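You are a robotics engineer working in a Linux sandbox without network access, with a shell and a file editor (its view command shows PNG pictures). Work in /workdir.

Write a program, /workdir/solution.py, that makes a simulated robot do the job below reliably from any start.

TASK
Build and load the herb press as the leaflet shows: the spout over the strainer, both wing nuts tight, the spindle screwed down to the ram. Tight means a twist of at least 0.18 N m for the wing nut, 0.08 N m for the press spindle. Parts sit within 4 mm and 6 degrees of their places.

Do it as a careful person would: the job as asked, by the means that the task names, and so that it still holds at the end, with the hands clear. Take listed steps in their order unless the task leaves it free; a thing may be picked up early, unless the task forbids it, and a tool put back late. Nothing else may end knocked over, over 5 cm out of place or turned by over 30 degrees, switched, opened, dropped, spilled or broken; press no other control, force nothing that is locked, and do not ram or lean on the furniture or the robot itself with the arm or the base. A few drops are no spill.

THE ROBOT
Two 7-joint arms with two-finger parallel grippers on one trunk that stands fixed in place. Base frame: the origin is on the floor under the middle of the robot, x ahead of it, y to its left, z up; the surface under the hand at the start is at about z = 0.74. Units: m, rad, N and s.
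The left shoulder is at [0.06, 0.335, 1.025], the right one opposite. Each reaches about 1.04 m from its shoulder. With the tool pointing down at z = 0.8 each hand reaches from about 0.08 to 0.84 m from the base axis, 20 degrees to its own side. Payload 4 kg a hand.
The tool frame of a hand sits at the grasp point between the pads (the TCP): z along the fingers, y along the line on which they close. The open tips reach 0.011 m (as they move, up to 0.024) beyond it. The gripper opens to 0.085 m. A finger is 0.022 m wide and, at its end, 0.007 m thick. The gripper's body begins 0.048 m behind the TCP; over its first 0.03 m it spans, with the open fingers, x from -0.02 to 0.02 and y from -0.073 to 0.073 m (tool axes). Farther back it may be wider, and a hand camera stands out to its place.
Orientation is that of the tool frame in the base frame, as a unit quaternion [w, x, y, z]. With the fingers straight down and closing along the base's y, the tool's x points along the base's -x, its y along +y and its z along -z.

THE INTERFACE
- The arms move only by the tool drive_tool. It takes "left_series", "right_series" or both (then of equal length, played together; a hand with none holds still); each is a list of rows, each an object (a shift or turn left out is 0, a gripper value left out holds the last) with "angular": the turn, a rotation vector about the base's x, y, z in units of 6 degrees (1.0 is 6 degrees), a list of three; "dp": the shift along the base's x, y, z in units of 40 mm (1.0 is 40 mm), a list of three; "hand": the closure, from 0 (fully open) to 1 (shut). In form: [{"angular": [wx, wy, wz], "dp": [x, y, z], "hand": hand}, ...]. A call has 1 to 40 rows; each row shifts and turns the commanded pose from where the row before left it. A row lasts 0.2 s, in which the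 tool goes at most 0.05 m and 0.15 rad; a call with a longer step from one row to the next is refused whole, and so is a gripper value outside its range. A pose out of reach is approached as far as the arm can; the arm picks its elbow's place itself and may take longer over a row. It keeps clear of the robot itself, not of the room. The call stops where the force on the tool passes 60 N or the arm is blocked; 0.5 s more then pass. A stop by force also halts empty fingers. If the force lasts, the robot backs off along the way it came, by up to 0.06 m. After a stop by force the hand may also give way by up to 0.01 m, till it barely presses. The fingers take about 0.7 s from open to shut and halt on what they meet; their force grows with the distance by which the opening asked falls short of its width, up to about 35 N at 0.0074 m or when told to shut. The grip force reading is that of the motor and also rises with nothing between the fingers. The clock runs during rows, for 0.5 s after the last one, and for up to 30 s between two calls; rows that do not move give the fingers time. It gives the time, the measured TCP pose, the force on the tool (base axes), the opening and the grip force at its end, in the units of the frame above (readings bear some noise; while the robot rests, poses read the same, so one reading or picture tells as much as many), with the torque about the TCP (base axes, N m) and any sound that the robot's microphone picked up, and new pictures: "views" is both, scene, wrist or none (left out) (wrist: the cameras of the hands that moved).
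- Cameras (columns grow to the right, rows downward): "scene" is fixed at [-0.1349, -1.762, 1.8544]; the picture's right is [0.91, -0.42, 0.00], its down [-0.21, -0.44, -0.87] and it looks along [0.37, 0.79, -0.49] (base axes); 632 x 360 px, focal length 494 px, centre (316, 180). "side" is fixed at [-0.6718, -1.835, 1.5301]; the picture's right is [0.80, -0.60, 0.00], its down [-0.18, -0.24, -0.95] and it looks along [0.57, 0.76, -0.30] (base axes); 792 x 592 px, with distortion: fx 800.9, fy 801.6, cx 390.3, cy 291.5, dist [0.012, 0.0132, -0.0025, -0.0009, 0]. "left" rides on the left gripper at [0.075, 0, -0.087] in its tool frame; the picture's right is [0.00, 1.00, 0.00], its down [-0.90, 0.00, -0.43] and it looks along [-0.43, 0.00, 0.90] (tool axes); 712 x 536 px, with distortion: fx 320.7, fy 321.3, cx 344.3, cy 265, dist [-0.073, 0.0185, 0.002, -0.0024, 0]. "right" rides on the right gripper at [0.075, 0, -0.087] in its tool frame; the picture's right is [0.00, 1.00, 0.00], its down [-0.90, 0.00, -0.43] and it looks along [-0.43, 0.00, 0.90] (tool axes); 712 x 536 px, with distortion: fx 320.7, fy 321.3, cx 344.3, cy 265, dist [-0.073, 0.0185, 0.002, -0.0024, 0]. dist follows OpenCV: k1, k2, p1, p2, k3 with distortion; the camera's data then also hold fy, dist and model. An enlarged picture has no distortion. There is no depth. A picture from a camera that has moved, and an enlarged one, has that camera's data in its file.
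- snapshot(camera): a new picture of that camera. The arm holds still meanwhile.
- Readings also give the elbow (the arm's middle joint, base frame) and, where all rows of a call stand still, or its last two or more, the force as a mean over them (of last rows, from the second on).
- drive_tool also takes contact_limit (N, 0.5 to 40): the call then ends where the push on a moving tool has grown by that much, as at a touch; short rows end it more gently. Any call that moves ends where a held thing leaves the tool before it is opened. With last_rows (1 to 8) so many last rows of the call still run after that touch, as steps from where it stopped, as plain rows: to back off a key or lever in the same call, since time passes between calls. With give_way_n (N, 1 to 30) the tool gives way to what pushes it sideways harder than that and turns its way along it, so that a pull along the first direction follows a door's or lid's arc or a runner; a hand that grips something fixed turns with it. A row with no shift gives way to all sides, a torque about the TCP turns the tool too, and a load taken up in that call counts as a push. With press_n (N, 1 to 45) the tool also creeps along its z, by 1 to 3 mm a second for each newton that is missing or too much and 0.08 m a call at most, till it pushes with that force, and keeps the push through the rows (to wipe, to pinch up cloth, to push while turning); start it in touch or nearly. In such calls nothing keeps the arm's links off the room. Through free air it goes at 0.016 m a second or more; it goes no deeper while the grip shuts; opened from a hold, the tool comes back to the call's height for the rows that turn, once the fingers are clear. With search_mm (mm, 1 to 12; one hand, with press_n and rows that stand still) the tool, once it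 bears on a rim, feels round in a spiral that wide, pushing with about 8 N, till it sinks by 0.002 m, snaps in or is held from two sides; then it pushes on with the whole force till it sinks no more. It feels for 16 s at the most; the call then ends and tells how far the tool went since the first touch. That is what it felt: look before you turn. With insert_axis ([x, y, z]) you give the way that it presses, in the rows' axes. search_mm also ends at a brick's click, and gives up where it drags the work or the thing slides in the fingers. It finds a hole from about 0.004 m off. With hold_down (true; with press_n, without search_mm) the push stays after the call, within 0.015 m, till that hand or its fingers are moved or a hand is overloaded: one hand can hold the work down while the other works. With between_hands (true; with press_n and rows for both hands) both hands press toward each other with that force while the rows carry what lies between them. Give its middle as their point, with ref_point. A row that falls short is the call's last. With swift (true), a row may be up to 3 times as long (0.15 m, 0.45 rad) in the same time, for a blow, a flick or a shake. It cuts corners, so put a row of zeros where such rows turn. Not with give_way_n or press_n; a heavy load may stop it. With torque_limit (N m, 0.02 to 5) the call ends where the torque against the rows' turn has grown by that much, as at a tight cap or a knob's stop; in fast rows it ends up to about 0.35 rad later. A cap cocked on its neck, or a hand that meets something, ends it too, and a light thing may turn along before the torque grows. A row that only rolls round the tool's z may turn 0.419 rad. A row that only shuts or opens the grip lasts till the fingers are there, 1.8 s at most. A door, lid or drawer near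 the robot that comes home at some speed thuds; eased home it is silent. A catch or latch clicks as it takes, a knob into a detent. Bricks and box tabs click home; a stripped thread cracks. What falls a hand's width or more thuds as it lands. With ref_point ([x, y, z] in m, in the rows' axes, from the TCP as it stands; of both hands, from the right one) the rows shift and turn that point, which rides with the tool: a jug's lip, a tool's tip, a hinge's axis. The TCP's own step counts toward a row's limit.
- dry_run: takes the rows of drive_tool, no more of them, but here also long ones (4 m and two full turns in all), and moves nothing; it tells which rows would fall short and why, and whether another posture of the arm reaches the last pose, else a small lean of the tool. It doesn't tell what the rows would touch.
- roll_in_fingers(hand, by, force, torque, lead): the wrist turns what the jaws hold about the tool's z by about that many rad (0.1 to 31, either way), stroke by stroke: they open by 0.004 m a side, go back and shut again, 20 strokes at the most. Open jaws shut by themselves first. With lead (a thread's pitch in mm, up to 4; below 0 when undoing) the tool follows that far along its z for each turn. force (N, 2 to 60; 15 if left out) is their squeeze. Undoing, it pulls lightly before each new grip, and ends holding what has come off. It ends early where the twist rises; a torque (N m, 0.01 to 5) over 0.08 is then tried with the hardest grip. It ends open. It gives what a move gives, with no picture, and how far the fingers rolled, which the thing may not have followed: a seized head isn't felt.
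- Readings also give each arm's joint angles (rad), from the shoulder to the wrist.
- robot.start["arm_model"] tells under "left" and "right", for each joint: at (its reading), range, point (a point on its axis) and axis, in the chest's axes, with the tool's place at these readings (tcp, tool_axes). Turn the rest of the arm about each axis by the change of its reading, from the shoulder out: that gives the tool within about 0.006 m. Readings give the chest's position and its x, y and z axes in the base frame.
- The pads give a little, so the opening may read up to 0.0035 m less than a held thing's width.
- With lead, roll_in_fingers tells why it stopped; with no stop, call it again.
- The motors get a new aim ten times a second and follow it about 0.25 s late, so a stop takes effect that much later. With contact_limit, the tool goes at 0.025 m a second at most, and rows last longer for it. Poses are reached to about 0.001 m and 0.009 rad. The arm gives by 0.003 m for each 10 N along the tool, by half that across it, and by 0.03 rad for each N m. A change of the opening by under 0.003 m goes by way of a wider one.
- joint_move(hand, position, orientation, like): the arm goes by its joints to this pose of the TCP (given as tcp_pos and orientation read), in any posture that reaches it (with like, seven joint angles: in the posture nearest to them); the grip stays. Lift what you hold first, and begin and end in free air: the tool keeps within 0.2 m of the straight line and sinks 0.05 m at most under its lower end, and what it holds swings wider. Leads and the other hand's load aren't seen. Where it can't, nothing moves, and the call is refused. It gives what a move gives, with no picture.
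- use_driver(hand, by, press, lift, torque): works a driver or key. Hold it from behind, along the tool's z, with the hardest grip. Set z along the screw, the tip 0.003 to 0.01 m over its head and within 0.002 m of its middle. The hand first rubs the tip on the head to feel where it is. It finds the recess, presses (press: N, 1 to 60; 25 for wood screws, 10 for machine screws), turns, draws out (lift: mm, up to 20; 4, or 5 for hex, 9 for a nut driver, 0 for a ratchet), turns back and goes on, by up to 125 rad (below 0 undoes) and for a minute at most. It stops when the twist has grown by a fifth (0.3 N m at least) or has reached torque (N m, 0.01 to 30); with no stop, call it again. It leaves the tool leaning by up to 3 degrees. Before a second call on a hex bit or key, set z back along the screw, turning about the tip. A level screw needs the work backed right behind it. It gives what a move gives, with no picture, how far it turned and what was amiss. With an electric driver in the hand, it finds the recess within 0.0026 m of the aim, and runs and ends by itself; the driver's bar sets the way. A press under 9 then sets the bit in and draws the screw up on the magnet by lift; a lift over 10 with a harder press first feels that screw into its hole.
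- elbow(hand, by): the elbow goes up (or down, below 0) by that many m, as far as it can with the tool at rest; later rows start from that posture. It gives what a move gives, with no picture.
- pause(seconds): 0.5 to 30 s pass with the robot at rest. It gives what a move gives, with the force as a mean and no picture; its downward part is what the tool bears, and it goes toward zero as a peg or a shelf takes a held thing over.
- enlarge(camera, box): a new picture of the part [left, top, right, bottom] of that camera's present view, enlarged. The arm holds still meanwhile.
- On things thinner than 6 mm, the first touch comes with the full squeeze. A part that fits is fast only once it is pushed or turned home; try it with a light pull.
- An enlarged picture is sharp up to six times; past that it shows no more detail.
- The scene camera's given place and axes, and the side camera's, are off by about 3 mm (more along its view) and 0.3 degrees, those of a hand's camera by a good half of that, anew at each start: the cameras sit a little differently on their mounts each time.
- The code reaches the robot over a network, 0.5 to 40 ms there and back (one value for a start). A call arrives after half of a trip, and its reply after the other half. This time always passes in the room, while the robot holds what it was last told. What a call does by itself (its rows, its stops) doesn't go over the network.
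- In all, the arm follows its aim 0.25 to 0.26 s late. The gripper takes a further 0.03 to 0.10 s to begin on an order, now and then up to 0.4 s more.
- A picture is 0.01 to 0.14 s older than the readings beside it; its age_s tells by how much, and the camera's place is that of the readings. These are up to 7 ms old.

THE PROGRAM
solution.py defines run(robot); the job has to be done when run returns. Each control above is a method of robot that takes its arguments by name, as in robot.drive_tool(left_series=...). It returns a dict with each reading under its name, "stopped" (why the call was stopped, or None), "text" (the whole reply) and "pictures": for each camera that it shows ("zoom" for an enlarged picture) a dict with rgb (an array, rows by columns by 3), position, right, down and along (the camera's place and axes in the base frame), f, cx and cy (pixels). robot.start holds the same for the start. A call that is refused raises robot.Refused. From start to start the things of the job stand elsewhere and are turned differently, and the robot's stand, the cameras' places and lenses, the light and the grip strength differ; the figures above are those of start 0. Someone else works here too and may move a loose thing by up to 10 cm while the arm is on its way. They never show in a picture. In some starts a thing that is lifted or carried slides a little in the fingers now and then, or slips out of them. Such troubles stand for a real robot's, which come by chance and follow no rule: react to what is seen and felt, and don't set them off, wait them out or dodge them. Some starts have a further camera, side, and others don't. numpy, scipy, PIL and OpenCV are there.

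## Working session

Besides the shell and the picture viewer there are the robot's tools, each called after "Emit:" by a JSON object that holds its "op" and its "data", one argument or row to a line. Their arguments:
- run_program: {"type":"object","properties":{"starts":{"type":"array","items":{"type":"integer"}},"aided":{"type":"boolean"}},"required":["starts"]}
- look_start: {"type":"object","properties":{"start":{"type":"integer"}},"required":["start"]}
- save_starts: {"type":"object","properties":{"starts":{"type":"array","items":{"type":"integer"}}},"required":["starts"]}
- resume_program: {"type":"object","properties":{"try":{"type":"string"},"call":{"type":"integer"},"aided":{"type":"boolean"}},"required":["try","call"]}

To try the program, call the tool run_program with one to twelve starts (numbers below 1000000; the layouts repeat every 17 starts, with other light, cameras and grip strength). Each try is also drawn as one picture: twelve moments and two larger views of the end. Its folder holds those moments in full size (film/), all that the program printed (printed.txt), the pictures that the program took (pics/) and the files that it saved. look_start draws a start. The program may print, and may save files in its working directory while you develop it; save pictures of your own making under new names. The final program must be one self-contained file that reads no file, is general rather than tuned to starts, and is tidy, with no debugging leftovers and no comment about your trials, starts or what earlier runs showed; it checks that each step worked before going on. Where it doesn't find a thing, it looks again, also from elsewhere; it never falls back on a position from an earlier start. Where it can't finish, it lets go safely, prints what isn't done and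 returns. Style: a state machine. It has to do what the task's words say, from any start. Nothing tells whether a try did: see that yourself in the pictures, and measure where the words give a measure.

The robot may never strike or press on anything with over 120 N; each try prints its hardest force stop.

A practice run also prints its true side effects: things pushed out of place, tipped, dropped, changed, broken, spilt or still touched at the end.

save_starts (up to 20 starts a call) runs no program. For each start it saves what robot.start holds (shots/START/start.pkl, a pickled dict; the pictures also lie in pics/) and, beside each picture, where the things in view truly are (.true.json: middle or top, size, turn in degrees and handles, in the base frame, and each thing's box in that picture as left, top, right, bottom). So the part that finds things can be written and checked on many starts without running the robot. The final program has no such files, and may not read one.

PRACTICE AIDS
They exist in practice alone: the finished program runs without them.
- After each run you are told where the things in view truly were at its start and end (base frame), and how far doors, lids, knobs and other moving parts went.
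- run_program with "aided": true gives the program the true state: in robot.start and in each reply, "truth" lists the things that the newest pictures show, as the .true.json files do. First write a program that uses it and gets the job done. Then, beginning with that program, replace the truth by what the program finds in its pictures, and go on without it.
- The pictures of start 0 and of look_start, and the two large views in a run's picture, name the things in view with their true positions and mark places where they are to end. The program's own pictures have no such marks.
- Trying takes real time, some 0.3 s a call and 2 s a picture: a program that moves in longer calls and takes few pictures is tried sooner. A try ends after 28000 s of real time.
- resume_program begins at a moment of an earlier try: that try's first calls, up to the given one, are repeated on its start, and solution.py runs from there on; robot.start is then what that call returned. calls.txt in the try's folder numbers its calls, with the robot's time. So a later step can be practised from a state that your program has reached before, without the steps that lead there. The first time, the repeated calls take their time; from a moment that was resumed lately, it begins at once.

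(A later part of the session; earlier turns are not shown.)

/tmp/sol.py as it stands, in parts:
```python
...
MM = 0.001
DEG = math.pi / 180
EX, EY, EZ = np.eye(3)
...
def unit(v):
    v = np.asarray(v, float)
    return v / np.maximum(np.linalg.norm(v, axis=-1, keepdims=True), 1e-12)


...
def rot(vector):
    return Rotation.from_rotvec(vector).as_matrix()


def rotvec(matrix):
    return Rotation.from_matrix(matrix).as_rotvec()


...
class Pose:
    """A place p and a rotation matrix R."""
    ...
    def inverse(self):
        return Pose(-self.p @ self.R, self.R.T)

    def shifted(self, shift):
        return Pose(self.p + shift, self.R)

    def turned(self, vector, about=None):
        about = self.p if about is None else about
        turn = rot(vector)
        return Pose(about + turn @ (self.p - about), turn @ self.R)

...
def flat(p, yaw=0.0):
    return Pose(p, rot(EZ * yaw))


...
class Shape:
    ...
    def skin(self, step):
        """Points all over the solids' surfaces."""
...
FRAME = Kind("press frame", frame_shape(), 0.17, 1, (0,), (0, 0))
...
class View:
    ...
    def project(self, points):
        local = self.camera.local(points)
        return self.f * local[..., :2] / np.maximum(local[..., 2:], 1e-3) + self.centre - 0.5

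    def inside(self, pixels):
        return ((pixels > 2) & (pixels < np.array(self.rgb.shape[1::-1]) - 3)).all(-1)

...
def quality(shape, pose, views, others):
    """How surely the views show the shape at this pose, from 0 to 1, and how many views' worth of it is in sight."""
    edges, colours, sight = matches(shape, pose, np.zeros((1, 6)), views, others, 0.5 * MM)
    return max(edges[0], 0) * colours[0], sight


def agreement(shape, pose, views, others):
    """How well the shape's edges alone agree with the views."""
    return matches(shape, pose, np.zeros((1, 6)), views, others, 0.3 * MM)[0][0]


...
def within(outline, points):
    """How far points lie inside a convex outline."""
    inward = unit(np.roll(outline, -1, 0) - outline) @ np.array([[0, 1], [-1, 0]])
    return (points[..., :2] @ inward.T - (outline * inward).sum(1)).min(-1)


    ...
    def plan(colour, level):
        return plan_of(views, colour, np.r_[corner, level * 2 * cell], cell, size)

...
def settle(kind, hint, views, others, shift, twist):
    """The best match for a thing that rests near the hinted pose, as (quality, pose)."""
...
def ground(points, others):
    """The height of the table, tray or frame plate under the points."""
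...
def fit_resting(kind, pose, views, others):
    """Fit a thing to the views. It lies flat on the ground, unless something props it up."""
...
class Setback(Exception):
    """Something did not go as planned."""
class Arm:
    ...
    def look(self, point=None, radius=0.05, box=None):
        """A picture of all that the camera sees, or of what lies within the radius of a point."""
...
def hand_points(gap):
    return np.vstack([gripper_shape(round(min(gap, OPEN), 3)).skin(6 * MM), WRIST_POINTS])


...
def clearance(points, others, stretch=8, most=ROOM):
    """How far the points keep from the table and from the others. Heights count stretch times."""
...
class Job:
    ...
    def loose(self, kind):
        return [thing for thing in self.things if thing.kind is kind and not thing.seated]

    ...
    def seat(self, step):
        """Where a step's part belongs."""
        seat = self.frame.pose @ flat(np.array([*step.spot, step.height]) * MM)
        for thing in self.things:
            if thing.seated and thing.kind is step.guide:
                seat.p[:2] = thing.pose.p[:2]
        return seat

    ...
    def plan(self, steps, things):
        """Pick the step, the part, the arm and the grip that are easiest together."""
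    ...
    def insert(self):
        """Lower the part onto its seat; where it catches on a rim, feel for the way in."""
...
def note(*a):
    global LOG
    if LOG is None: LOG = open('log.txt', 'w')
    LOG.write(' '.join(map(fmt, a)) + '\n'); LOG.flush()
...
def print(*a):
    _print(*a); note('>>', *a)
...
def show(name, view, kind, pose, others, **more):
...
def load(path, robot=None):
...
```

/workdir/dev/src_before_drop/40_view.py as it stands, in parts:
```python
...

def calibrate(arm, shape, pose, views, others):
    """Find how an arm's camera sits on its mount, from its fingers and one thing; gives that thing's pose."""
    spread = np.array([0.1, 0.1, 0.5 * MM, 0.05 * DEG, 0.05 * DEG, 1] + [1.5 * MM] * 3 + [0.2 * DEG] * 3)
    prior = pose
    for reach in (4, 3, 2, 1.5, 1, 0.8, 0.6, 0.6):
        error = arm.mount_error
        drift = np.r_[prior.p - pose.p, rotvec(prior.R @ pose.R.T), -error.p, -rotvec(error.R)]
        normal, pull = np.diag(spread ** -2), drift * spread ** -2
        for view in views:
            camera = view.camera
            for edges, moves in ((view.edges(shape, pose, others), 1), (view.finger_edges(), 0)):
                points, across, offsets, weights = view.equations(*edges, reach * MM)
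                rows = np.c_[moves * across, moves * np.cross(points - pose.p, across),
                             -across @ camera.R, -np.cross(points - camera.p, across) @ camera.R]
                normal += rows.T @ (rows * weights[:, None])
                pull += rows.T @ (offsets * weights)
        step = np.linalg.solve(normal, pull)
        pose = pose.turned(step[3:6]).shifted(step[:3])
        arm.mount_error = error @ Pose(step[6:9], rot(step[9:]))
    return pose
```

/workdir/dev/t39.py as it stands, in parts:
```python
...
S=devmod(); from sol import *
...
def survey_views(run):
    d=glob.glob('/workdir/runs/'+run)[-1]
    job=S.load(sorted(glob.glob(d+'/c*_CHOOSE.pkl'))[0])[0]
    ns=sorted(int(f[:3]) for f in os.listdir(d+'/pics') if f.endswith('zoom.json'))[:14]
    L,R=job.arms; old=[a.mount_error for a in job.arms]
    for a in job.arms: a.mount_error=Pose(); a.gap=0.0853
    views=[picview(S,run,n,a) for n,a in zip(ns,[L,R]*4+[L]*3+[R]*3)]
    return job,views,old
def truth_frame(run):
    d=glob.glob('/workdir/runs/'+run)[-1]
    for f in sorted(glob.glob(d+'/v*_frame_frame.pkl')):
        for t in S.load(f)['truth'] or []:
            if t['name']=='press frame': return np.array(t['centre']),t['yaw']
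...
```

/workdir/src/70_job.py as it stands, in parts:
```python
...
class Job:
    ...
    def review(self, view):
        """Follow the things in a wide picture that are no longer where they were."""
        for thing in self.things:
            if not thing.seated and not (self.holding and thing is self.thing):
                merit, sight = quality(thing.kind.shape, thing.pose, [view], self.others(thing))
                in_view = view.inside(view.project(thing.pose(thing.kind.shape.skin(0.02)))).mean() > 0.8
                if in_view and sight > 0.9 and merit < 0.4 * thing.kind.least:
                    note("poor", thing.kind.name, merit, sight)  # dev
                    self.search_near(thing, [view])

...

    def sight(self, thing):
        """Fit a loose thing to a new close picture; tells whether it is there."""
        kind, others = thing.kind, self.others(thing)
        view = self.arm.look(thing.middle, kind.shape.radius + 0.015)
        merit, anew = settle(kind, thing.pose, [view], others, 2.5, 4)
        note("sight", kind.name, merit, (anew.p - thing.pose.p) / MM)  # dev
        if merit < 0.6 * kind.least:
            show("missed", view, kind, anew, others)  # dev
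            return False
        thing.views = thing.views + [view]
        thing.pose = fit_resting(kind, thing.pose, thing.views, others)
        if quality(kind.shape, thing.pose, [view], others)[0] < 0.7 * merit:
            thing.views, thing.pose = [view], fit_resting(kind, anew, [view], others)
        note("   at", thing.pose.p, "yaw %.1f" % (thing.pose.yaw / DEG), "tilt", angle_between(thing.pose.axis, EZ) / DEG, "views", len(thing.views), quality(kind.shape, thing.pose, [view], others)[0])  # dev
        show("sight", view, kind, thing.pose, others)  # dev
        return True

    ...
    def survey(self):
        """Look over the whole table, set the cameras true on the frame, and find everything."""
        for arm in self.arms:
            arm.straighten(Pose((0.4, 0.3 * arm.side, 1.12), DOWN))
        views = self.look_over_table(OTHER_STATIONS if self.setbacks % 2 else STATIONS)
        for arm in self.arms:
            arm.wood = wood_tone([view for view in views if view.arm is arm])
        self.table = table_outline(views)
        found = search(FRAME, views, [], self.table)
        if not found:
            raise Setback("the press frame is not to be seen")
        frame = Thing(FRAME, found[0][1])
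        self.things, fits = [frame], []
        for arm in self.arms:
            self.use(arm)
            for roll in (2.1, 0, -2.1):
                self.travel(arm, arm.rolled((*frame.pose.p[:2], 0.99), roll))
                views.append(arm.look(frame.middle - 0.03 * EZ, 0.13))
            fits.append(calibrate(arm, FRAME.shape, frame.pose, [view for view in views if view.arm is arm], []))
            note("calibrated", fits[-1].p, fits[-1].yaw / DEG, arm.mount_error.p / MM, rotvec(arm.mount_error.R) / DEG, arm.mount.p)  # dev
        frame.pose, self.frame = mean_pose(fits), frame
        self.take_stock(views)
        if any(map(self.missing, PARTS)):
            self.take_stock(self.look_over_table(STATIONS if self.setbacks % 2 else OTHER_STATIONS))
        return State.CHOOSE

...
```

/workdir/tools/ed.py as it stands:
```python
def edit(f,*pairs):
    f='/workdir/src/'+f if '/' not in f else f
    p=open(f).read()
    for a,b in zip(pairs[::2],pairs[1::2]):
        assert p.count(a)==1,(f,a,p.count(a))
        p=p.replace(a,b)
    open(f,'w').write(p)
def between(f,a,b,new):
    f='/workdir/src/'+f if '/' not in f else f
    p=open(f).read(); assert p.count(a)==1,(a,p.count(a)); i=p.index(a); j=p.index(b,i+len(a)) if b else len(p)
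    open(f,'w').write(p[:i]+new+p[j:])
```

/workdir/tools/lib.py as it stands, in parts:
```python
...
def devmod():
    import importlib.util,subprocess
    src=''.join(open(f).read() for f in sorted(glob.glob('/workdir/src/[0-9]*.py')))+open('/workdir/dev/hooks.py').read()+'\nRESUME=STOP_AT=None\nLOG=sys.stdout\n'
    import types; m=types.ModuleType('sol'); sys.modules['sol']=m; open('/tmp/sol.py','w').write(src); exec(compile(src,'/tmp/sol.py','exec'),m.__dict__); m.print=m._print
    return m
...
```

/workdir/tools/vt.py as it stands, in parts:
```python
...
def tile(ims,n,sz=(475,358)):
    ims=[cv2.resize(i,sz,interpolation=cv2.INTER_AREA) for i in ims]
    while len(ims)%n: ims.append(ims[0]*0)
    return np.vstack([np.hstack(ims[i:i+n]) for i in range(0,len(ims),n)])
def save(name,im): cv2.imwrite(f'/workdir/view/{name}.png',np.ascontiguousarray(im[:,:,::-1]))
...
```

View /workdir/view/a.png

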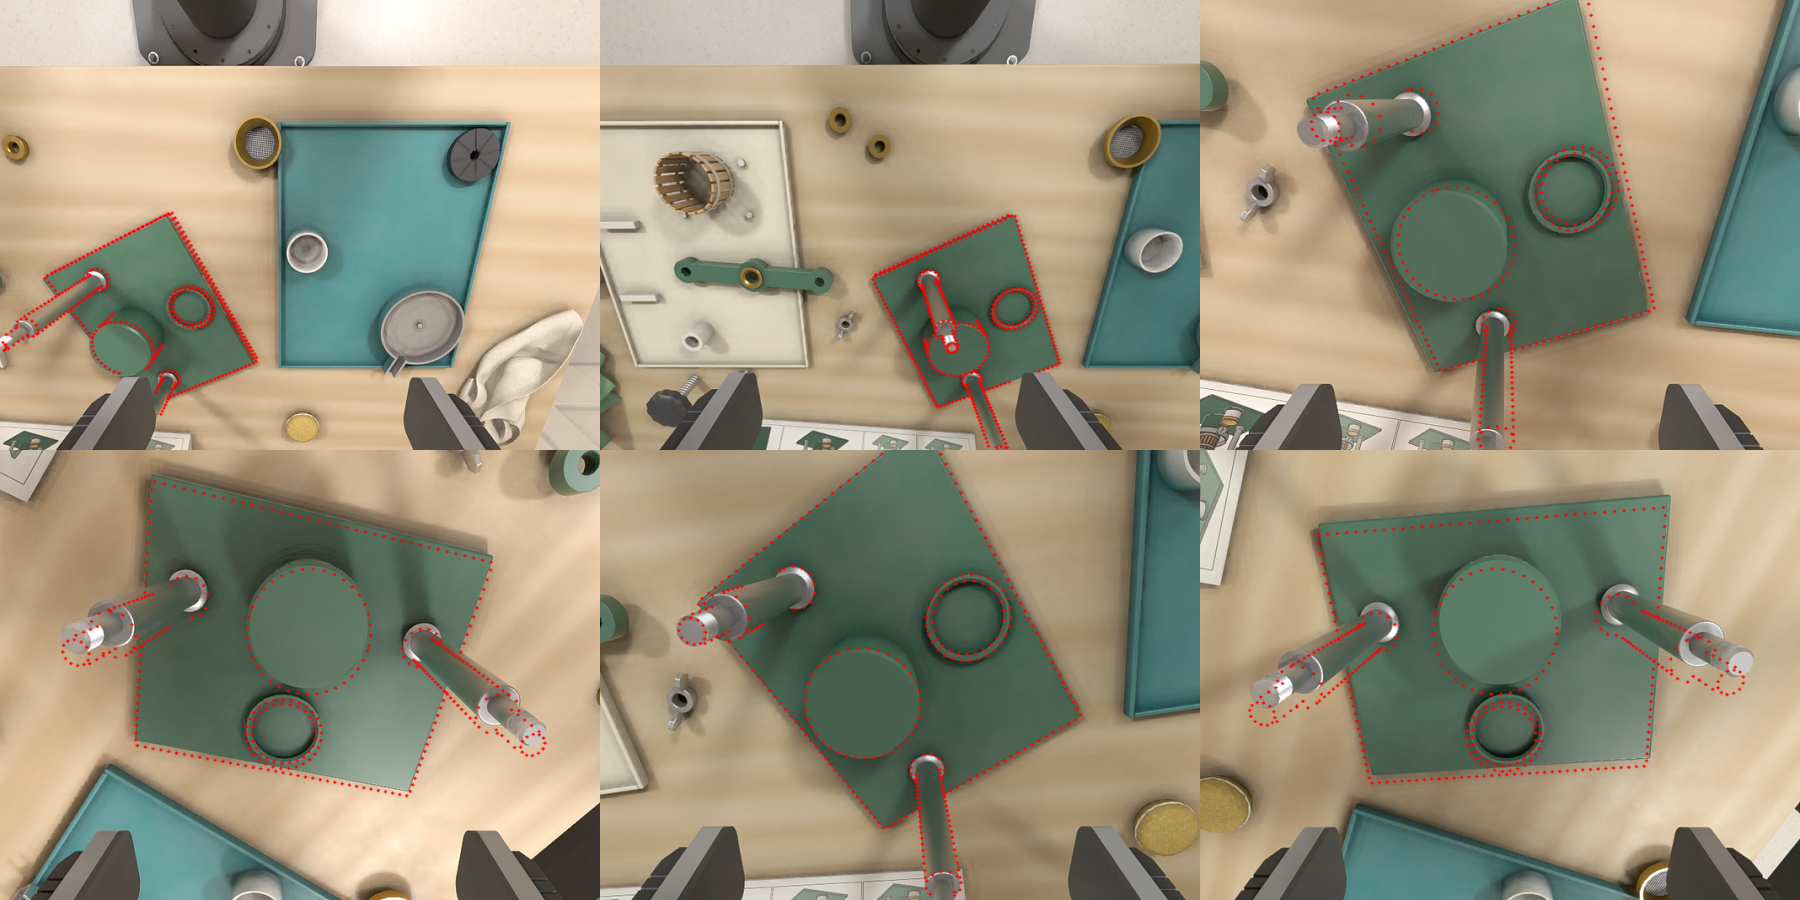

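```bash
cd /workdir; python - <<'E'
import sys; sys.path.insert(0,'tools')
from ed import *
edit('src/40_view.py','    for reach in (4, 3, 2, 1.5, 1, 0.8, 0.6, 0.6):\n        error','    for reach in CAL:\n        error','def calibrate(','CAL = (12, 12, 9, 7, 5, 4, 3, 2, 1.5, 1, 0.8, 0.6, 0.6)\ndef calibrate(')
E
cat > dev/t40.py <<'E'
from t39 import *
rng=np.random.default_rng(int(sys.argv[1]))
CALS={'old':(4, 3, 2, 1.5, 1, 0.8, 0.6, 0.6),'new':(12, 12, 9, 7, 5, 4, 3, 2, 1.5, 1, 0.8, 0.6, 0.6),'16':(16,16,12,12,8,8,6,4, 3, 2, 1.5, 1, 0.8, 0.6, 0.6)}
for run in sys.argv[2:]:
    job,views,old=survey_views(run); c,y=truth_frame(run)
    for arm in job.arms:
        vs=[v for v in views if v.arm is arm]; S.CAL=CALS['new']; arm.mount_error=Pose()
        f=calibrate(arm,FRAME.shape,flat([*c[:2],.74],y*DEG),vs,[]); e=arm.mount_error
        out=f'{run} {arm.hand} {((f.p-c)[:2]/MM).round(1)} {(e.p/MM).round(1)} {(rotvec(e.R)/DEG).round(2)} agree {agreement(FRAME.shape,f,vs,[]):.2f}'
        nom=[v.nominal for v in vs]; mount=arm.mount; ok={k:0 for k in CALS}
        for t in range(6):
            d=Pose(unit(rng.normal(size=3))*6*MM,rot(unit(rng.normal(size=3))*.5*DEG)); ch=e@d.inverse()
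            st=f.shifted(np.r_[unit(rng.normal(size=2))*6*MM,0]).turned(EZ*rng.normal()*DEG)
            for v,n in zip(vs,nom): v.nominal=n@ch
            arm.mount=mount@ch
            for k in CALS:
                S.CAL=CALS[k]; arm.mount_error=Pose(); g=calibrate(arm,FRAME.shape,st,vs,[])
                ok[k]+=np.linalg.norm(g.p-f.p)<.5*MM and np.linalg.norm(arm.mount_error.p-d.p)<1*MM
        print(out,ok,flush=True)
E
cd dev; (python t40.py 1 030_start27 030_start28 030_start30 024_start25 > /tmp/a.txt 2>&1 & python t40.py 2 030_start31 030_start32 030_start33 024_start26 > /tmp/b.txt 2>&1; wait); cat /tmp/a.txt /tmp/b.txt | sed 's/np.int64//g'
```

```text
030_start27 left [-0.5  0.4] [ 1.  -0.3 -0.8] [-0.03 -0.03  0.03] agree 0.62 {'old': (0), 'new': (6), '16': (6)}
030_start27 right [-0.4  0.6] [-1.8  1.7  0.9] [-0.1  -0.18  0.05] agree 0.63 {'old': (0), 'new': (5), '16': (6)}
030_start28 left [0.1 0. ] [ 0.9 -2.1  0.8] [-0.11  0.07  0.02] agree 0.63 {'old': (0), 'new': (3), '16': (6)}
030_start28 right [ 0.4 -0.1] [-1.9 -0.6 -2.2] [-0.07  0.23 -0.07] agree 0.65 {'old': (0), 'new': (6), '16': (6)}
030_start30 left [-0.1  0.8] [-0.9 -1.6  0.6] [-0.1  -0.05  0.04] agree 0.64 {'old': (0), 'new': (6), '16': (6)}
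030_start30 right [0.3 1. ] [-1.4  0.2 -3.8] [ 0.01  0.08 -0.05] agree 0.63 {'old': (0), 'new': (4), '16': (6)}
024_start25 left [-0.3  1. ] [ 0.6 -0.4 -1.9] [0.   0.24 0.1 ] agree 0.65 {'old': (0), 'new': (6), '16': (6)}
024_start25 right [0.  1.1] [ 0.8 -1.3 -1. ] [-0.15  0.04  0.08] agree 0.64 {'old': (0), 'new': (5), '16': (5)}
030_start31 left [ 0.3 -0.3] [ 0.  -1.6  0.3] [ 0.09 -0.07  0.08] agree 0.64 {'old': (0), 'new': (5), '16': (6)}
030_start31 right [0.2 0.2] [ 0.1 -0.8 -4. ] [-0.31 -0.1  -0.12] agree 0.62 {'old': (0), 'new': (6), '16': (6)}
030_start32 left [-0.3  0.2] [-1.7 -0.7  1.3] [-0.27 -0.04  0.05] agree 0.64 {'old': (0), 'new': (4), '16': (6)}
030_start32 right [-0.   0.2] [ 0.3 -0.3 -1.1] [-0.09  0.03 -0.13] agree 0.64 {'old': (0), 'new': (5), '16': (6)}
030_start33 left [ 0.1 -0.1] [-1.8 -1.  -0.7] [-0.21  0.01  0.28] agree 0.63 {'old': (0), 'new': (5), '16': (6)}
030_start33 right [ 0.  -0.2] [0.4 0.9 0.3] [-0.15 -0.12 -0.03] agree 0.66 {'old': (0), 'new': (6), '16': (6)}
024_start26 left [0.4 0.6] [-0.7 -2.5 -3.3] [-0.11 -0.07 -0.01] agree 0.63 {'old': (0), 'new': (4), '16': (6)}
024_start26 right [0.5 1. ] [ 0.  -0.   0.4] [-0.09 -0.11  0.04] agree 0.60 {'old': (0), 'new': (6), '16': (6)}
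```

```bash
cd /workdir; python - <<'E'
import sys; sys.path.insert(0,'tools')
from ed import *
edit('src/40_view.py','    for reach in CAL:','    for reach in (16, 16, 12, 12, 8, 8, 6, 4, 3, 2, 1.5, 1, 0.8, 0.6, 0.6):','CAL = (12, 12, 9, 7, 5, 4, 3, 2, 1.5, 1, 0.8, 0.6, 0.6)\n','')
edit('src/70_job.py','''            fits.append(calibrate(arm, FRAME.shape, frame.pose, [view for view in views if view.arm is arm], []))
''','''            own = [view for view in views if view.arm is arm]
            fits.append(calibrate(arm, FRAME.shape, frame.pose, own, []))
            if agreement(FRAME.shape, fits[-1], own, []) < 0.5 - 0.08 * self.setbacks:
                raise Setback(f"the {arm.hand} camera's pictures do not fit together")
''')
E
grep -n -B16 -A1 "did not close" runs/030_start31/log.txt | cut -c1-190; grep -n -B14 "did not close" runs/030_start33/log.txt | cut -c1-190 | head -50
```

```text
573-## APPROACH wing nut call 292 real 973 cpu 106
574-      . 293 581 r 31  [0.4006 -0.3176 0.8512] yaw -37 gap 33.0 F [-0.30 -0.30 -0.60] M [-0.01 -0.04 0.00] q [-0.68 1.05 -1.59 2.23 1.30 1.43 0.98]
575-sight wing nut 0.454 [0.46 -0.32 -3.06]
576-   resting [-0.54 0.25 0.87] 1.28   0.55 0.535
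577-   at [0.4050 -0.3206 0.7450] yaw -15.5 tilt 0 views 3 0.459
578-      true [-0.04 -0.39 0.10] yaw 165 tilt 0 foot 0.745 
579-plan right cost 66.7 grip 5.99 0.019 direct False open 0.033 yaw 142 lean 24
580-## GRASP wing nut call 295 real 984 cpu 108
581-      . 296 589 r 30  [0.4090 -0.3265 0.8005] yaw 143 gap 33.0 F [0.00 0.00 0.20] M [0.05 -0.03 -0.01] q [-0.74 0.99 -0.99 1.80 0.56 1.11 -1.11]
582-sight wing nut 0.238 [-2.08 1.64 -1.67]
583-   resting [-0.01 0.02 0.34] 0.261   0.365 0.398
584-   at [0.4049 -0.3205 0.7450] yaw -15.6 tilt 0 views 4 0.217
585-      true [0.14 -0.50 0.10] yaw 165 tilt 0 foot 0.745 
586-      . 298 591 r 3  [0.4097 -0.3240 0.8005] yaw 143 gap 33.0 F [-0.20 -0.20 -0.10] M [0.01 0.00 0.03] q [-0.74 0.99 -0.99 1.79 0.56 1.11 -1.12]
587-      . 299 593 r 8 {'contact_limit': 4} [0.4091 -0.3225 0.7756] yaw 142 gap 33.0 F [-1.70 -1.00 2.90] M [-0.02 0.02 0.02] q [-0.72 1.03 -0.95 1.81 0.59 1.04 -1.12]
588-      . 300 594 r 1  [0.4112 -0.3223 0.7789] yaw 142 gap 8.9 F [1.20 -0.30 6.50] M [0.04 0.01 0.03] q [-0.72 1.03 -0.95 1.81 0.58 1.05 -1.12]
589:>> grasp: the fingers did not close on the wing nut as expected
590-## RECOVER wing nut call 300 real 998 cpu 109
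408-   resting [0.13 0.04 -0.07] 2.04   0.661 0.661
409-   resting [-0.29 -0.27 -0.79] 3   0.355 0.423
410-   at [0.4576 -0.2547 0.7450] yaw 0.0 tilt 0 views 1 0.282
411-      true [-5.65 -4.35 -0.40] yaw -85 tilt 0 foot 0.745 
412-plan right cost 5.57 grip 1.99 0.023 direct True open 0.037 yaw -135 lean 24
413-## GRASP collar call 203 real 542 cpu 105
414-      . 204 391 r 7  [0.4601 -0.2510 0.7873] yaw -135 gap 37.1 F [-0.10 0.20 0.30] M [0.00 0.03 0.02] q [-0.03 0.95 -0.63 1.57 0.65 1.27 -0.06]
415-sight collar 0.22 [-3.76 -2.68 0.43]
416-   resting [0.05 0.05 0.07] 0.175   0.249 0.249
417-   at [0.4576 -0.2547 0.7450] yaw 0.0 tilt 0 views 2 0.192
418-      true [-5.64 -4.35 -0.40] yaw -85 tilt 0 foot 0.745 
419-      . 206 393 r 5 {'contact_limit': 4} [0.4623 -0.2502 0.7743] yaw -135 gap 37.1 F [-0.60 0.80 0.10] M [-0.02 0.01 0.02] q [-0.03 0.97 -0.62 1.57 0.66 1.24 -0.07]
420-      . 207 394 r 2 {'contact_limit': 3} [0.4616 -0.2505 0.7733] yaw -135 gap 37.1 F [0.00 -0.30 0.40] M [-0.01 0.02 0.02] q [-0.03 0.97 -0.62 1.58 0.66 1.24 -0.07]
421-      . 208 395 r 1  [0.4632 -0.2489 0.7762] yaw -135 gap 12.8 F [2.20 0.80 5.70] M [-0.01 -0.03 0.01] q [-0.03 0.96 -0.62 1.57 0.66 1.25 -0.07]
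422:>> grasp: the fingers did not close on the collar as expected
--
440-   resting [-0.05 0.02 -0.42] 0.125   0.484 0.565
441-   resting [0.4426 0.4357 1.1277] 1.51   0.36 0.363
442-   at [0.4570 -0.2561 0.7450] yaw -75.5 tilt 0 views 1 0.276
443-      true [-4.98 -3.91 -0.40] yaw -89 tilt 0 foot 0.745 
444-plan right cost 5.57 grip 1.99 0.023 direct True open 0.037 yaw -135 lean 24
445-## GRASP collar call 221 real 612 cpu 120
446-      . 222 439 r 7  [0.4624 -0.2530 0.7867] yaw -136 gap 37.7 F [-0.90 0.50 -0.50] M [-0.03 0.00 -0.01] q [-0.04 0.95 -0.63 1.57 0.65 1.27 -0.06]
447-sight collar 0.237 [1.93 1.50 4.25]
448-   resting [0.08 0.16 0.26] 0.334   0.288 0.253
449-   at [0.4573 -0.2561 0.7450] yaw -75.5 tilt 0 views 2 0.2
450-      true [-5.28 -3.87 -0.40] yaw -89 tilt 0 foot 0.745 
451-      . 224 441 r 3  [0.4600 -0.2514 0.7878] yaw -135 gap 37.7 F [-0.70 -0.10 -1.00] M [-0.01 -0.01 -0.01] q [-0.04 0.94 -0.63 1.58 0.65 1.26 -0.07]
452-      . 225 443 r 5 {'contact_limit': 4} [0.4593 -0.2523 0.7725] yaw -136 gap 37.7 F [0.50 0.30 -0.90] M [0.02 0.00 -0.01] q [-0.03 0.97 -0.62 1.58 0.67 1.24 -0.09]
453-      . 226 444 r 1  [0.4619 -0.2500 0.7766] yaw -136 gap 13.7 F [1.30 2.00 6.70] M [0.00 -0.03 0.01] q [-0.02 0.96 -0.62 1.57 0.66 1.25 -0.08]
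454:>> grasp: the fingers did not close on the collar as expected
--
471-sight collar 0.288 [6.07 5.27 2.63]
472-   resting [-0.02 -0.00 0.13] 0.324   0.482 0.463
473-   resting [1.20 0.88 2.54] 2.52   0.368 0.388
474-   at [0.4570 -0.2561 0.7450] yaw 31.0 tilt 0 views 1 0.282
475-      true [-4.97 -3.92 -0.40] yaw -89 tilt 0 foot 0.745 
476-plan right cost 5.57 grip 1.99 0.023 direct True open 0.037 yaw -134 lean 24
477-## GRASP collar call 239 real 680 cpu 135
478-      . 240 487 r 7  [0.4602 -0.2515 0.7892] yaw -134 gap 36.6 F [0.10 -0.40 -0.10] M [-0.03 -0.01 0.00] q [-0.03 0.94 -0.62 1.58 0.65 1.27 -0.05]
479-sight collar 0.18 [-3.45 -2.65 0.64]
480-   resting [0.25 0.26 0.47] 0.408   0.248 0.249
481-   at [0.4572 -0.2561 0.7450] yaw 31.0 tilt 0 views 2 0.184
482-      true [-5.22 -3.94 -0.40] yaw -89 tilt 0 foot 0.745 
483-      . 242 489 r 5 {'contact_limit': 4} [0.4620 -0.2514 0.7723] yaw -134 gap 36.6 F [-0.20 -0.20 0.80] M [0.01 0.03 0.02] q [-0.02 0.97 -0.61 1.58 0.67 1.24 -0.05]
484-      . 243 490 r 1  [0.4637 -0.2501 0.7762] yaw -134 gap 13.1 F [1.00 2.10 6.00] M [0.03 0.01 -0.03] q [-0.02 0.96 -0.61 1.58 0.67 1.24 -0.06]
485:>> grasp: the fingers did not close on the collar as expected
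```

```bash
cd /workdir; sed -n 395,412p runs/030_start33/log.txt | cut -c1-170; sed -n 590,625p runs/030_start31/log.txt | grep -v "^      \."| cut -c1-170; python - <<'E'
import sys,glob,cv2; sys.path.insert(0,'tools')
from vt import *
fs=sorted(glob.glob('runs/030_start33/v20[0-9]*.jpg'))[:3]+sorted(glob.glob('runs/030_start33/v21[0-9]*.jpg'))[:1]+sorted(glob.glob('runs/030_start31/v29[3-9]*.jpg'))[:2]
print(fs)
save('a',tile([cv2.imread(f)[:,:,::-1] for f in fs],3,(600,450)))
E
```

```text
      . 197 374 r 19 {'contact_limit': 4} [0.4999 0.0851 0.9349] yaw 133 gap 22.7 F [-0.60 -0.30 -0.20] M [-0.01 0.01 -0.03] q [0.60 0.82 -0.37 1.02 0.28 1.34 -1.73] stop
lowered [0.26 -0.09 0.18]
      . 198 375 r 1  [0.4999 0.0852 0.9348] yaw 133 gap 32.0 F [0.50 -0.30 0.10] M [0.01 0.02 -0.02] q [0.60 0.82 -0.37 1.02 0.28 1.34 -1.73]
      . 199 377 r 5  [0.4990 0.0856 0.9724] yaw 133 gap 32.0 F [-1.10 -0.10 0.20] M [-0.01 -0.02 -0.01] q [0.61 0.80 -0.37 0.94 0.27 1.44 -1.72]
## CHECK collar call 199 real 525 cpu 97
check 0.68 [0.61 0.01 0.03] 0.377 135
      true [-0.85 0.48 -0.53] yaw 178 tilt 0 foot 0.909 
>> the collar is in place
## CHOOSE collar call 200 real 526 cpu 98
plan right cost 5.72 grip 1.99 0.023 direct True open 0.037 yaw -135 lean 21.4
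## APPROACH collar call 200 real 530 cpu 102
      . 201 386 r 20  [0.4549 -0.2585 0.8403] yaw -135 gap 37.1 F [-1.50 0.10 0.60] M [-0.02 0.03 -0.01] q [-0.08 0.81 -0.67 1.62 0.61 1.29 -0.03]
sight collar 0.303 [4.29 3.85 -0.73]
   resting [0.13 0.04 -0.07] 2.04   0.661 0.661
   resting [-0.29 -0.27 -0.79] 3   0.355 0.423
   at [0.4576 -0.2547 0.7450] yaw 0.0 tilt 0 views 1 0.282
      true [-5.65 -4.35 -0.40] yaw -85 tilt 0 foot 0.745 
plan right cost 5.57 grip 1.99 0.023 direct True open 0.037 yaw -135 lean 24
## RECOVER wing nut call 300 real 998 cpu 109
## FIND wing nut call 302 real 1001 cpu 109
   fallen 0.35/104@0 0.35/104@0 0.35/104@0 0.35/103@0 0.35/104@0 0.35/104@0 0.35/103@0 0.35/104@0 0.35/103@0 0.35/103@0 0.35/104@0
track wing nut [0.3991 -0.3130 0.7465] 0.354 [0.3993 -0.3128 0.7556] tilt 0.446
      true [-0.28 -0.22 -0.57] yaw 150 tilt 0 foot 0.745 
   resting [-0.02 -0.06 0.69] 0.27   0.427 0.439
## CHOOSE  call 310 real 1052 cpu 139
plan right cost 30.3 grip 4.5 0.019 direct False open 0.026 yaw -51.8 lean 12
## APPROACH wing nut call 310 real 1052 cpu 139
sight wing nut 0.466 [0.79 -0.95 -1.79]
   resting [-0.10 0.04 0.32] 0.333   0.556 0.554
   at [0.3993 -0.3128 0.7450] yaw 150.2 tilt 0 views 3 0.462
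      true [-0.28 -0.24 0.10] yaw 150 tilt 0 foot 0.745 
plan right cost 30.3 grip 4.5 0.019 direct False open 0.026 yaw -51.8 lean 12
## GRASP wing nut call 313 real 1082 cpu 140
sight wing nut 0.42 [0.15 -0.77 -0.65]
   resting [-0.12 0.10 0.35] 0.305   0.427 0.438
   at [0.3992 -0.3128 0.7450] yaw 150.2 tilt 0 views 4 0.381
      true [-0.24 -0.16 0.10] yaw 150 tilt 0 foot 0.745 
## CARRY wing nut call 319 real 1092 cpu 141
carry False [0.3960 0.0200 0.7400] tool yaw -52
## SET_DOWN wing nut call 320 real 1099 cpu 142
load 0.354 [-0.34 0.02 -0.64] [0.03 0.17 0.07]
['runs/030_start33/v200_check_collar.jpg', 'runs/030_start33/v203_sight_collar.jpg', 'runs/030_start33/v205_sight_collar.jpg', 'runs/030_start33/v218_track_collar.jpg', 'runs/030_start31/v295_sight_nut.jpg', 'runs/030_start31/v297_sight_nut.jpg']
```

View /workdir/view/a.png

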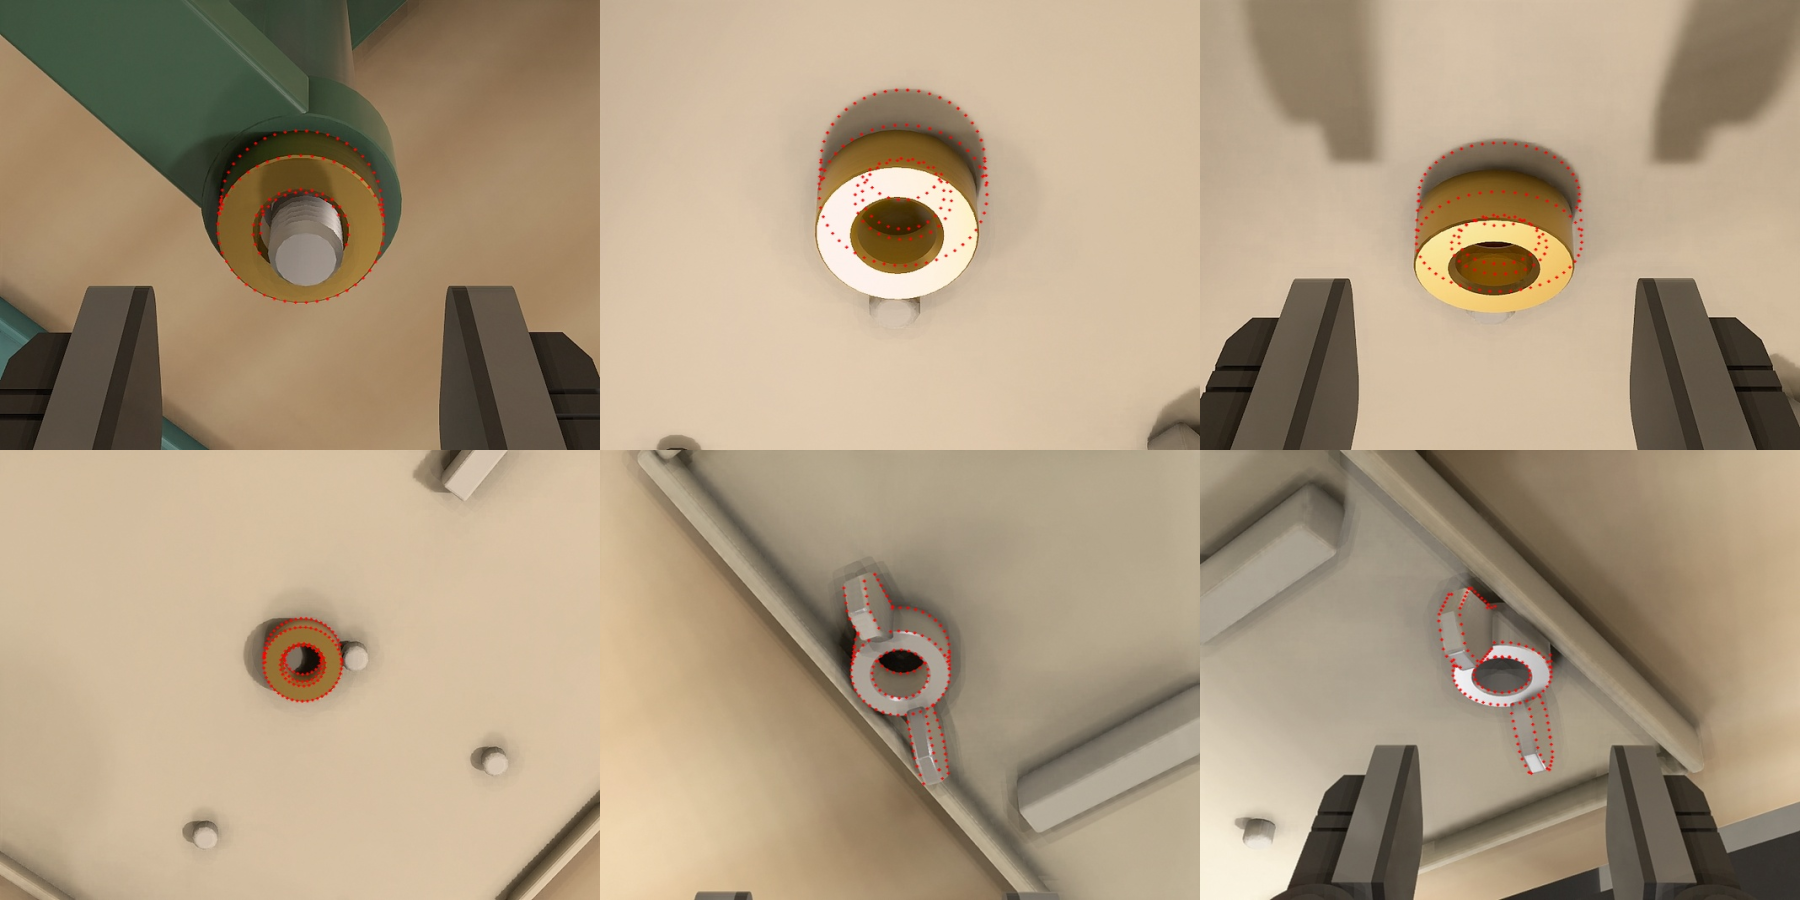

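```bash
cd /workdir; python - <<'E'
import sys; sys.path.insert(0,'tools')
from ed import *
between('src/70_job.py','    def sight(self, thing):','        note("   at"','''    def sight(self, thing):
        """Fit a loose thing to a new close picture; tells whether it is there."""
        kind, others = thing.kind, self.others(thing)
        view = self.arm.look(thing.middle, kind.shape.radius + 0.015)
        merit, anew = settle(kind, thing.pose, [view], others, 2.5, 4)
        views = thing.views + [view]
        pose = fit_resting(kind, thing.pose, views, others)
        unmoved = agreement(kind.shape, pose, [view], others)
        note("sight", kind.name, merit, (anew.p - thing.pose.p) / MM, unmoved, agreement(kind.shape, anew, [view], others))  # dev
        if merit < 0.6 * kind.least and unmoved < 0.4:
            show("missed", view, kind, anew, others)  # dev
            return False
        if unmoved < 0.7 * agreement(kind.shape, anew, [view], others):
            views, pose = [view], fit_resting(kind, anew, [view], others)
        thing.views, thing.pose = views, pose
''')
edit('src/70_job.py','''                merit, sight = quality(thing.kind.shape, thing.pose, [view], self.others(thing))
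                in_view = view.inside(view.project(thing.pose(thing.kind.shape.skin(0.02)))).mean() > 0.8
                if in_view and sight > 0.9 and merit < 0.4 * thing.kind.least:
''','''                shape, others = thing.kind.shape, self.others(thing)
                merit, sight = quality(shape, thing.pose, [view], others)
                in_view = sight > 0.9 and view.inside(view.project(thing.pose(shape.skin(0.02)))).mean() > 0.8
                if in_view and merit < 0.4 * thing.kind.least and agreement(shape, thing.pose, [view], others) < 0.3:
''')
E
cat dev/true_job.py; cat tools/truth.py | head -30
```

```text
NAMES = {'press frame':FRAME,'press ram':RAM,'press beam':BEAM,'brass collar':COLLAR,'wing nut':NUT,'press spindle':SPINDLE,'stave basket':BASKET,'oil cup':CUP,'brass strainer':STRAINER,'drip pan':PAN,'drain disc':DISC,'herb bag':BAG,'teal parts tray':TEAL_TRAY,'cream parts tray':CREAM_TRAY}
def tp(t):
    k = NAMES[t['name']]; pose = flat([*t['centre'][:2], t['foot_top_z'][0]], t['yaw'] * DEG)
    return pose.shifted(pose.R[:, 1] * .013) if k is PAN else pose
def true_job(raw):
    robot = Counting(raw); job = Job(robot)
    TRUTH[0] = raw.start['truth'] if isinstance(raw.start['truth'], list) else raw.start['truth']['things']
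    job.things = [Thing(NAMES[t['name']], tp(t)) for t in TRUTH[0] if t['name'] in NAMES]
    job.frame = [t for t in job.things if t.kind is FRAME][0]
    views = [a.look() for a in job.arms]
    for a, v in zip(job.arms, views): a.wood = wood_tone([v])
    job.table = np.array([[0.3,-0.6],[1.05,-0.6],[1.05,0.6],[0.3,0.6]])
    return job
def tr(name): return [t for t in TRUTH[0] if t['name'] == name][0]
import json,glob,sys
def truth(s, d='shots'):
    out=[]
    for c in ['right','left','scene','side']:
        try: t=json.load(open(f'/workdir/{d}/{s}/pics/000_{c}.true.json'))
        except FileNotFoundError: continue
        for th in t['things']:
            if not any(o['name']==th['name'] and o.get('centre')==th.get('centre') for o in out): out.append(th)
    return out
if __name__=='__main__':
    import pickle
    for s in map(int,sys.argv[1:]):
        st=pickle.load(open(f'/workdir/shots/{s}/start.pkl','rb'))
        print('---',s, st['left_tcp_pos'], st['right_tcp_pos'], st['chest position'], st['chest axes'][0], list(st['pictures']))
        for th in truth(s):
            print('  %-17s'%th['name'],th.get('centre'),th.get('yaw'),th.get('tilt'),th.get('foot_top_z'), {k:v for k,v in th.items() if k not in ('name','centre','size','yaw','tilt','foot_top_z','box')} or '')
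```

```bash
cd /workdir; cat > dev/t41.py <<'E'
import sys; sys.path.insert(0,'/workdir/tools')
from lib import *
S=devmod(); from sol import *
import time,collections
S.note=lambda *a:None
rng=np.random.default_rng(int(sys.argv[1])); N=int(sys.argv[2])
res=collections.defaultdict(list); bad=[]
for run in sys.argv[3:]:
  for f in sorted(glob.glob(f'/workdir/runs/{run}/c*_CHOOSE.pkl')):
    job=S.load(f)[0]; todo=[s for s in job.steps if not s.thing]
    if not todo or not job.loose(todo[0].kind) or job.setbacks: continue
    step=todo[0]; k=step.kind; th=job.loose(k)[0]; p0=th.pose.p.copy(); job.use=lambda a:None; others=job.others(th); things=list(job.things)
    n=0
    while n<N:
        p=p0+rng.uniform(0,.7)*(job.seat(step).p-p0)+rng.normal(size=3)*.04; p[2]=ground(p,others)
        th.pose=flat(p,rng.uniform(0,6.28)); pts=th.pose(k.shape.skin(3*MM))
        if within(job.table,p)<.01 or clearance(pts+.5*MM*EZ,others,50)<0: continue
        n+=1; job.things=list(things); t0=time.time(); S.note=lambda *a:globals().__setitem__('last',a)
        try: job.plan([step],[th]); cost=last[3]; room=clearance(job.taking[0](hand_points(job.taking[1])),others)
        except Setback: cost=math.inf; room=-1; bad.append((run,k.name,p.round(3),round(th.pose.yaw/DEG),[(t.kind.name,round(clearance(pts+.5*MM*EZ,[(t.kind.shape,t.pose)],50,.06)/MM)) for t in things if t is not th and clearance(pts+2*MM*EZ,[(t.kind.shape,t.pose)],50,.06)<.05]))
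        res[k.name].append((cost,room,job.direct,time.time()-t0))
for k,r in res.items():
    r=np.array(r,float); print('%-13s n %3d none %2d tight %2d relay %2d  median cost %.1f  time %.1f max %.1f'%(k,len(r),np.isinf(r[:,0]).sum(),((r[:,1]<2*MM)&(r[:,1]>-1)).sum(),(r[:,2]==0).sum(),np.median(r[:,0]),r[:,3].mean(),r[:,3].max()))
for b in bad[:25]: print(*b)
E
(timeout 550 python dev/t41.py 1 6 030_start28 030_start30 024_start25 > /tmp/a.txt 2>&1 & timeout 550 python dev/t41.py 2 6 030_start31 030_start32 030_start33 > /tmp/b.txt 2>&1; wait); cat /tmp/a.txt /tmp/b.txt | cut -c1-200
```

```text
oil cup       n  18 none  0 tight  0 relay  0  median cost 0.3  time 0.1 max 0.3
strainer      n  18 none  0 tight  1 relay  0  median cost 0.3  time 0.5 max 4.3
drip pan      n  18 none  0 tight  0 relay  0  median cost 0.1  time 0.3 max 1.1
drain disc    n  18 none  0 tight  0 relay  0  median cost 3.1  time 2.0 max 4.5
herb bag      n  18 none  0 tight  0 relay  0  median cost 0.2  time 0.1 max 0.6
stave basket  n  18 none  0 tight  0 relay  0  median cost 1.0  time 0.7 max 5.5
ram           n  18 none  0 tight  0 relay  0  median cost 0.0  time 0.2 max 1.9
beam          n  18 none  0 tight  1 relay  0  median cost 3.8  time 0.8 max 2.6
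collar        n  36 none  1 tight  1 relay  0  median cost 4.6  time 5.7 max 16.9
wing nut      n  36 none  2 tight  2 relay  6  median cost 1.7  time 0.5 max 4.3
spindle       n  18 none  0 tight  0 relay  0  median cost 1.3  time 2.0 max 11.4
030_start28 collar [ 0.551 -0.089  0.752] 162 [('press frame', 16), ('drip pan', 13), ('beam', 14), ('drain disc', 40), ('herb bag', 42), ('strainer', 44), ('oil cup', 46), ('stave basket', 36)]
030_start28 wing nut [ 0.624 -0.086  0.752] -150 [('press frame', 11), ('drip pan', 4), ('beam', 5), ('drain disc', 31), ('herb bag', 34), ('stave basket', 27)]
030_start30 wing nut [ 0.472 -0.076  0.74 ] 4 [('cream tray', 8)]
oil cup       n  18 none  0 tight  0 relay  0  median cost 0.3  time 0.1 max 1.2
strainer      n  18 none  0 tight  0 relay  0  median cost 0.5  time 0.3 max 1.3
drip pan      n  18 none  0 tight  0 relay  0  median cost 0.1  time 0.3 max 1.7
drain disc    n  18 none  0 tight  0 relay  0  median cost 3.3  time 2.8 max 10.0
herb bag      n  18 none  0 tight  1 relay  0  median cost 0.9  time 0.4 max 2.3
stave basket  n  18 none  0 tight  0 relay  0  median cost 1.4  time 0.8 max 5.5
ram           n  18 none  0 tight  0 relay  0  median cost 0.3  time 0.2 max 2.2
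beam          n  18 none  0 tight  0 relay  0  median cost 2.3  time 0.5 max 2.2
collar        n  36 none  0 tight  1 relay  0  median cost 3.9  time 2.9 max 12.0
wing nut      n  36 none  5 tight  3 relay  6  median cost 3.8  time 1.2 max 5.6
spindle       n  18 none  0 tight  0 relay  0  median cost 0.4  time 0.9 max 8.8
030_start31 wing nut [0.529 0.133 0.752] -144 [('press frame', 6), ('drip pan', 8), ('beam', 24), ('drain disc', 35), ('herb bag', 37), ('strainer', 6), ('oil cup', 8), ('stave basket', 32), ('ram', 6
030_start31 wing nut [0.451 0.056 0.74 ] 56 [('press frame', 1), ('drip pan', 25), ('strainer', 12), ('oil cup', 14)]
030_start32 wing nut [ 0.384 -0.311  0.74 ] 88 [('cream tray', 1)]
030_start33 wing nut [ 0.531 -0.044  0.74 ] 168 [('press frame', 1), ('strainer', 25), ('oil cup', 25)]
030_start33 wing nut [ 0.528 -0.053  0.74 ] 179 [('press frame', 11), ('strainer', 25), ('oil cup', 25)]
```

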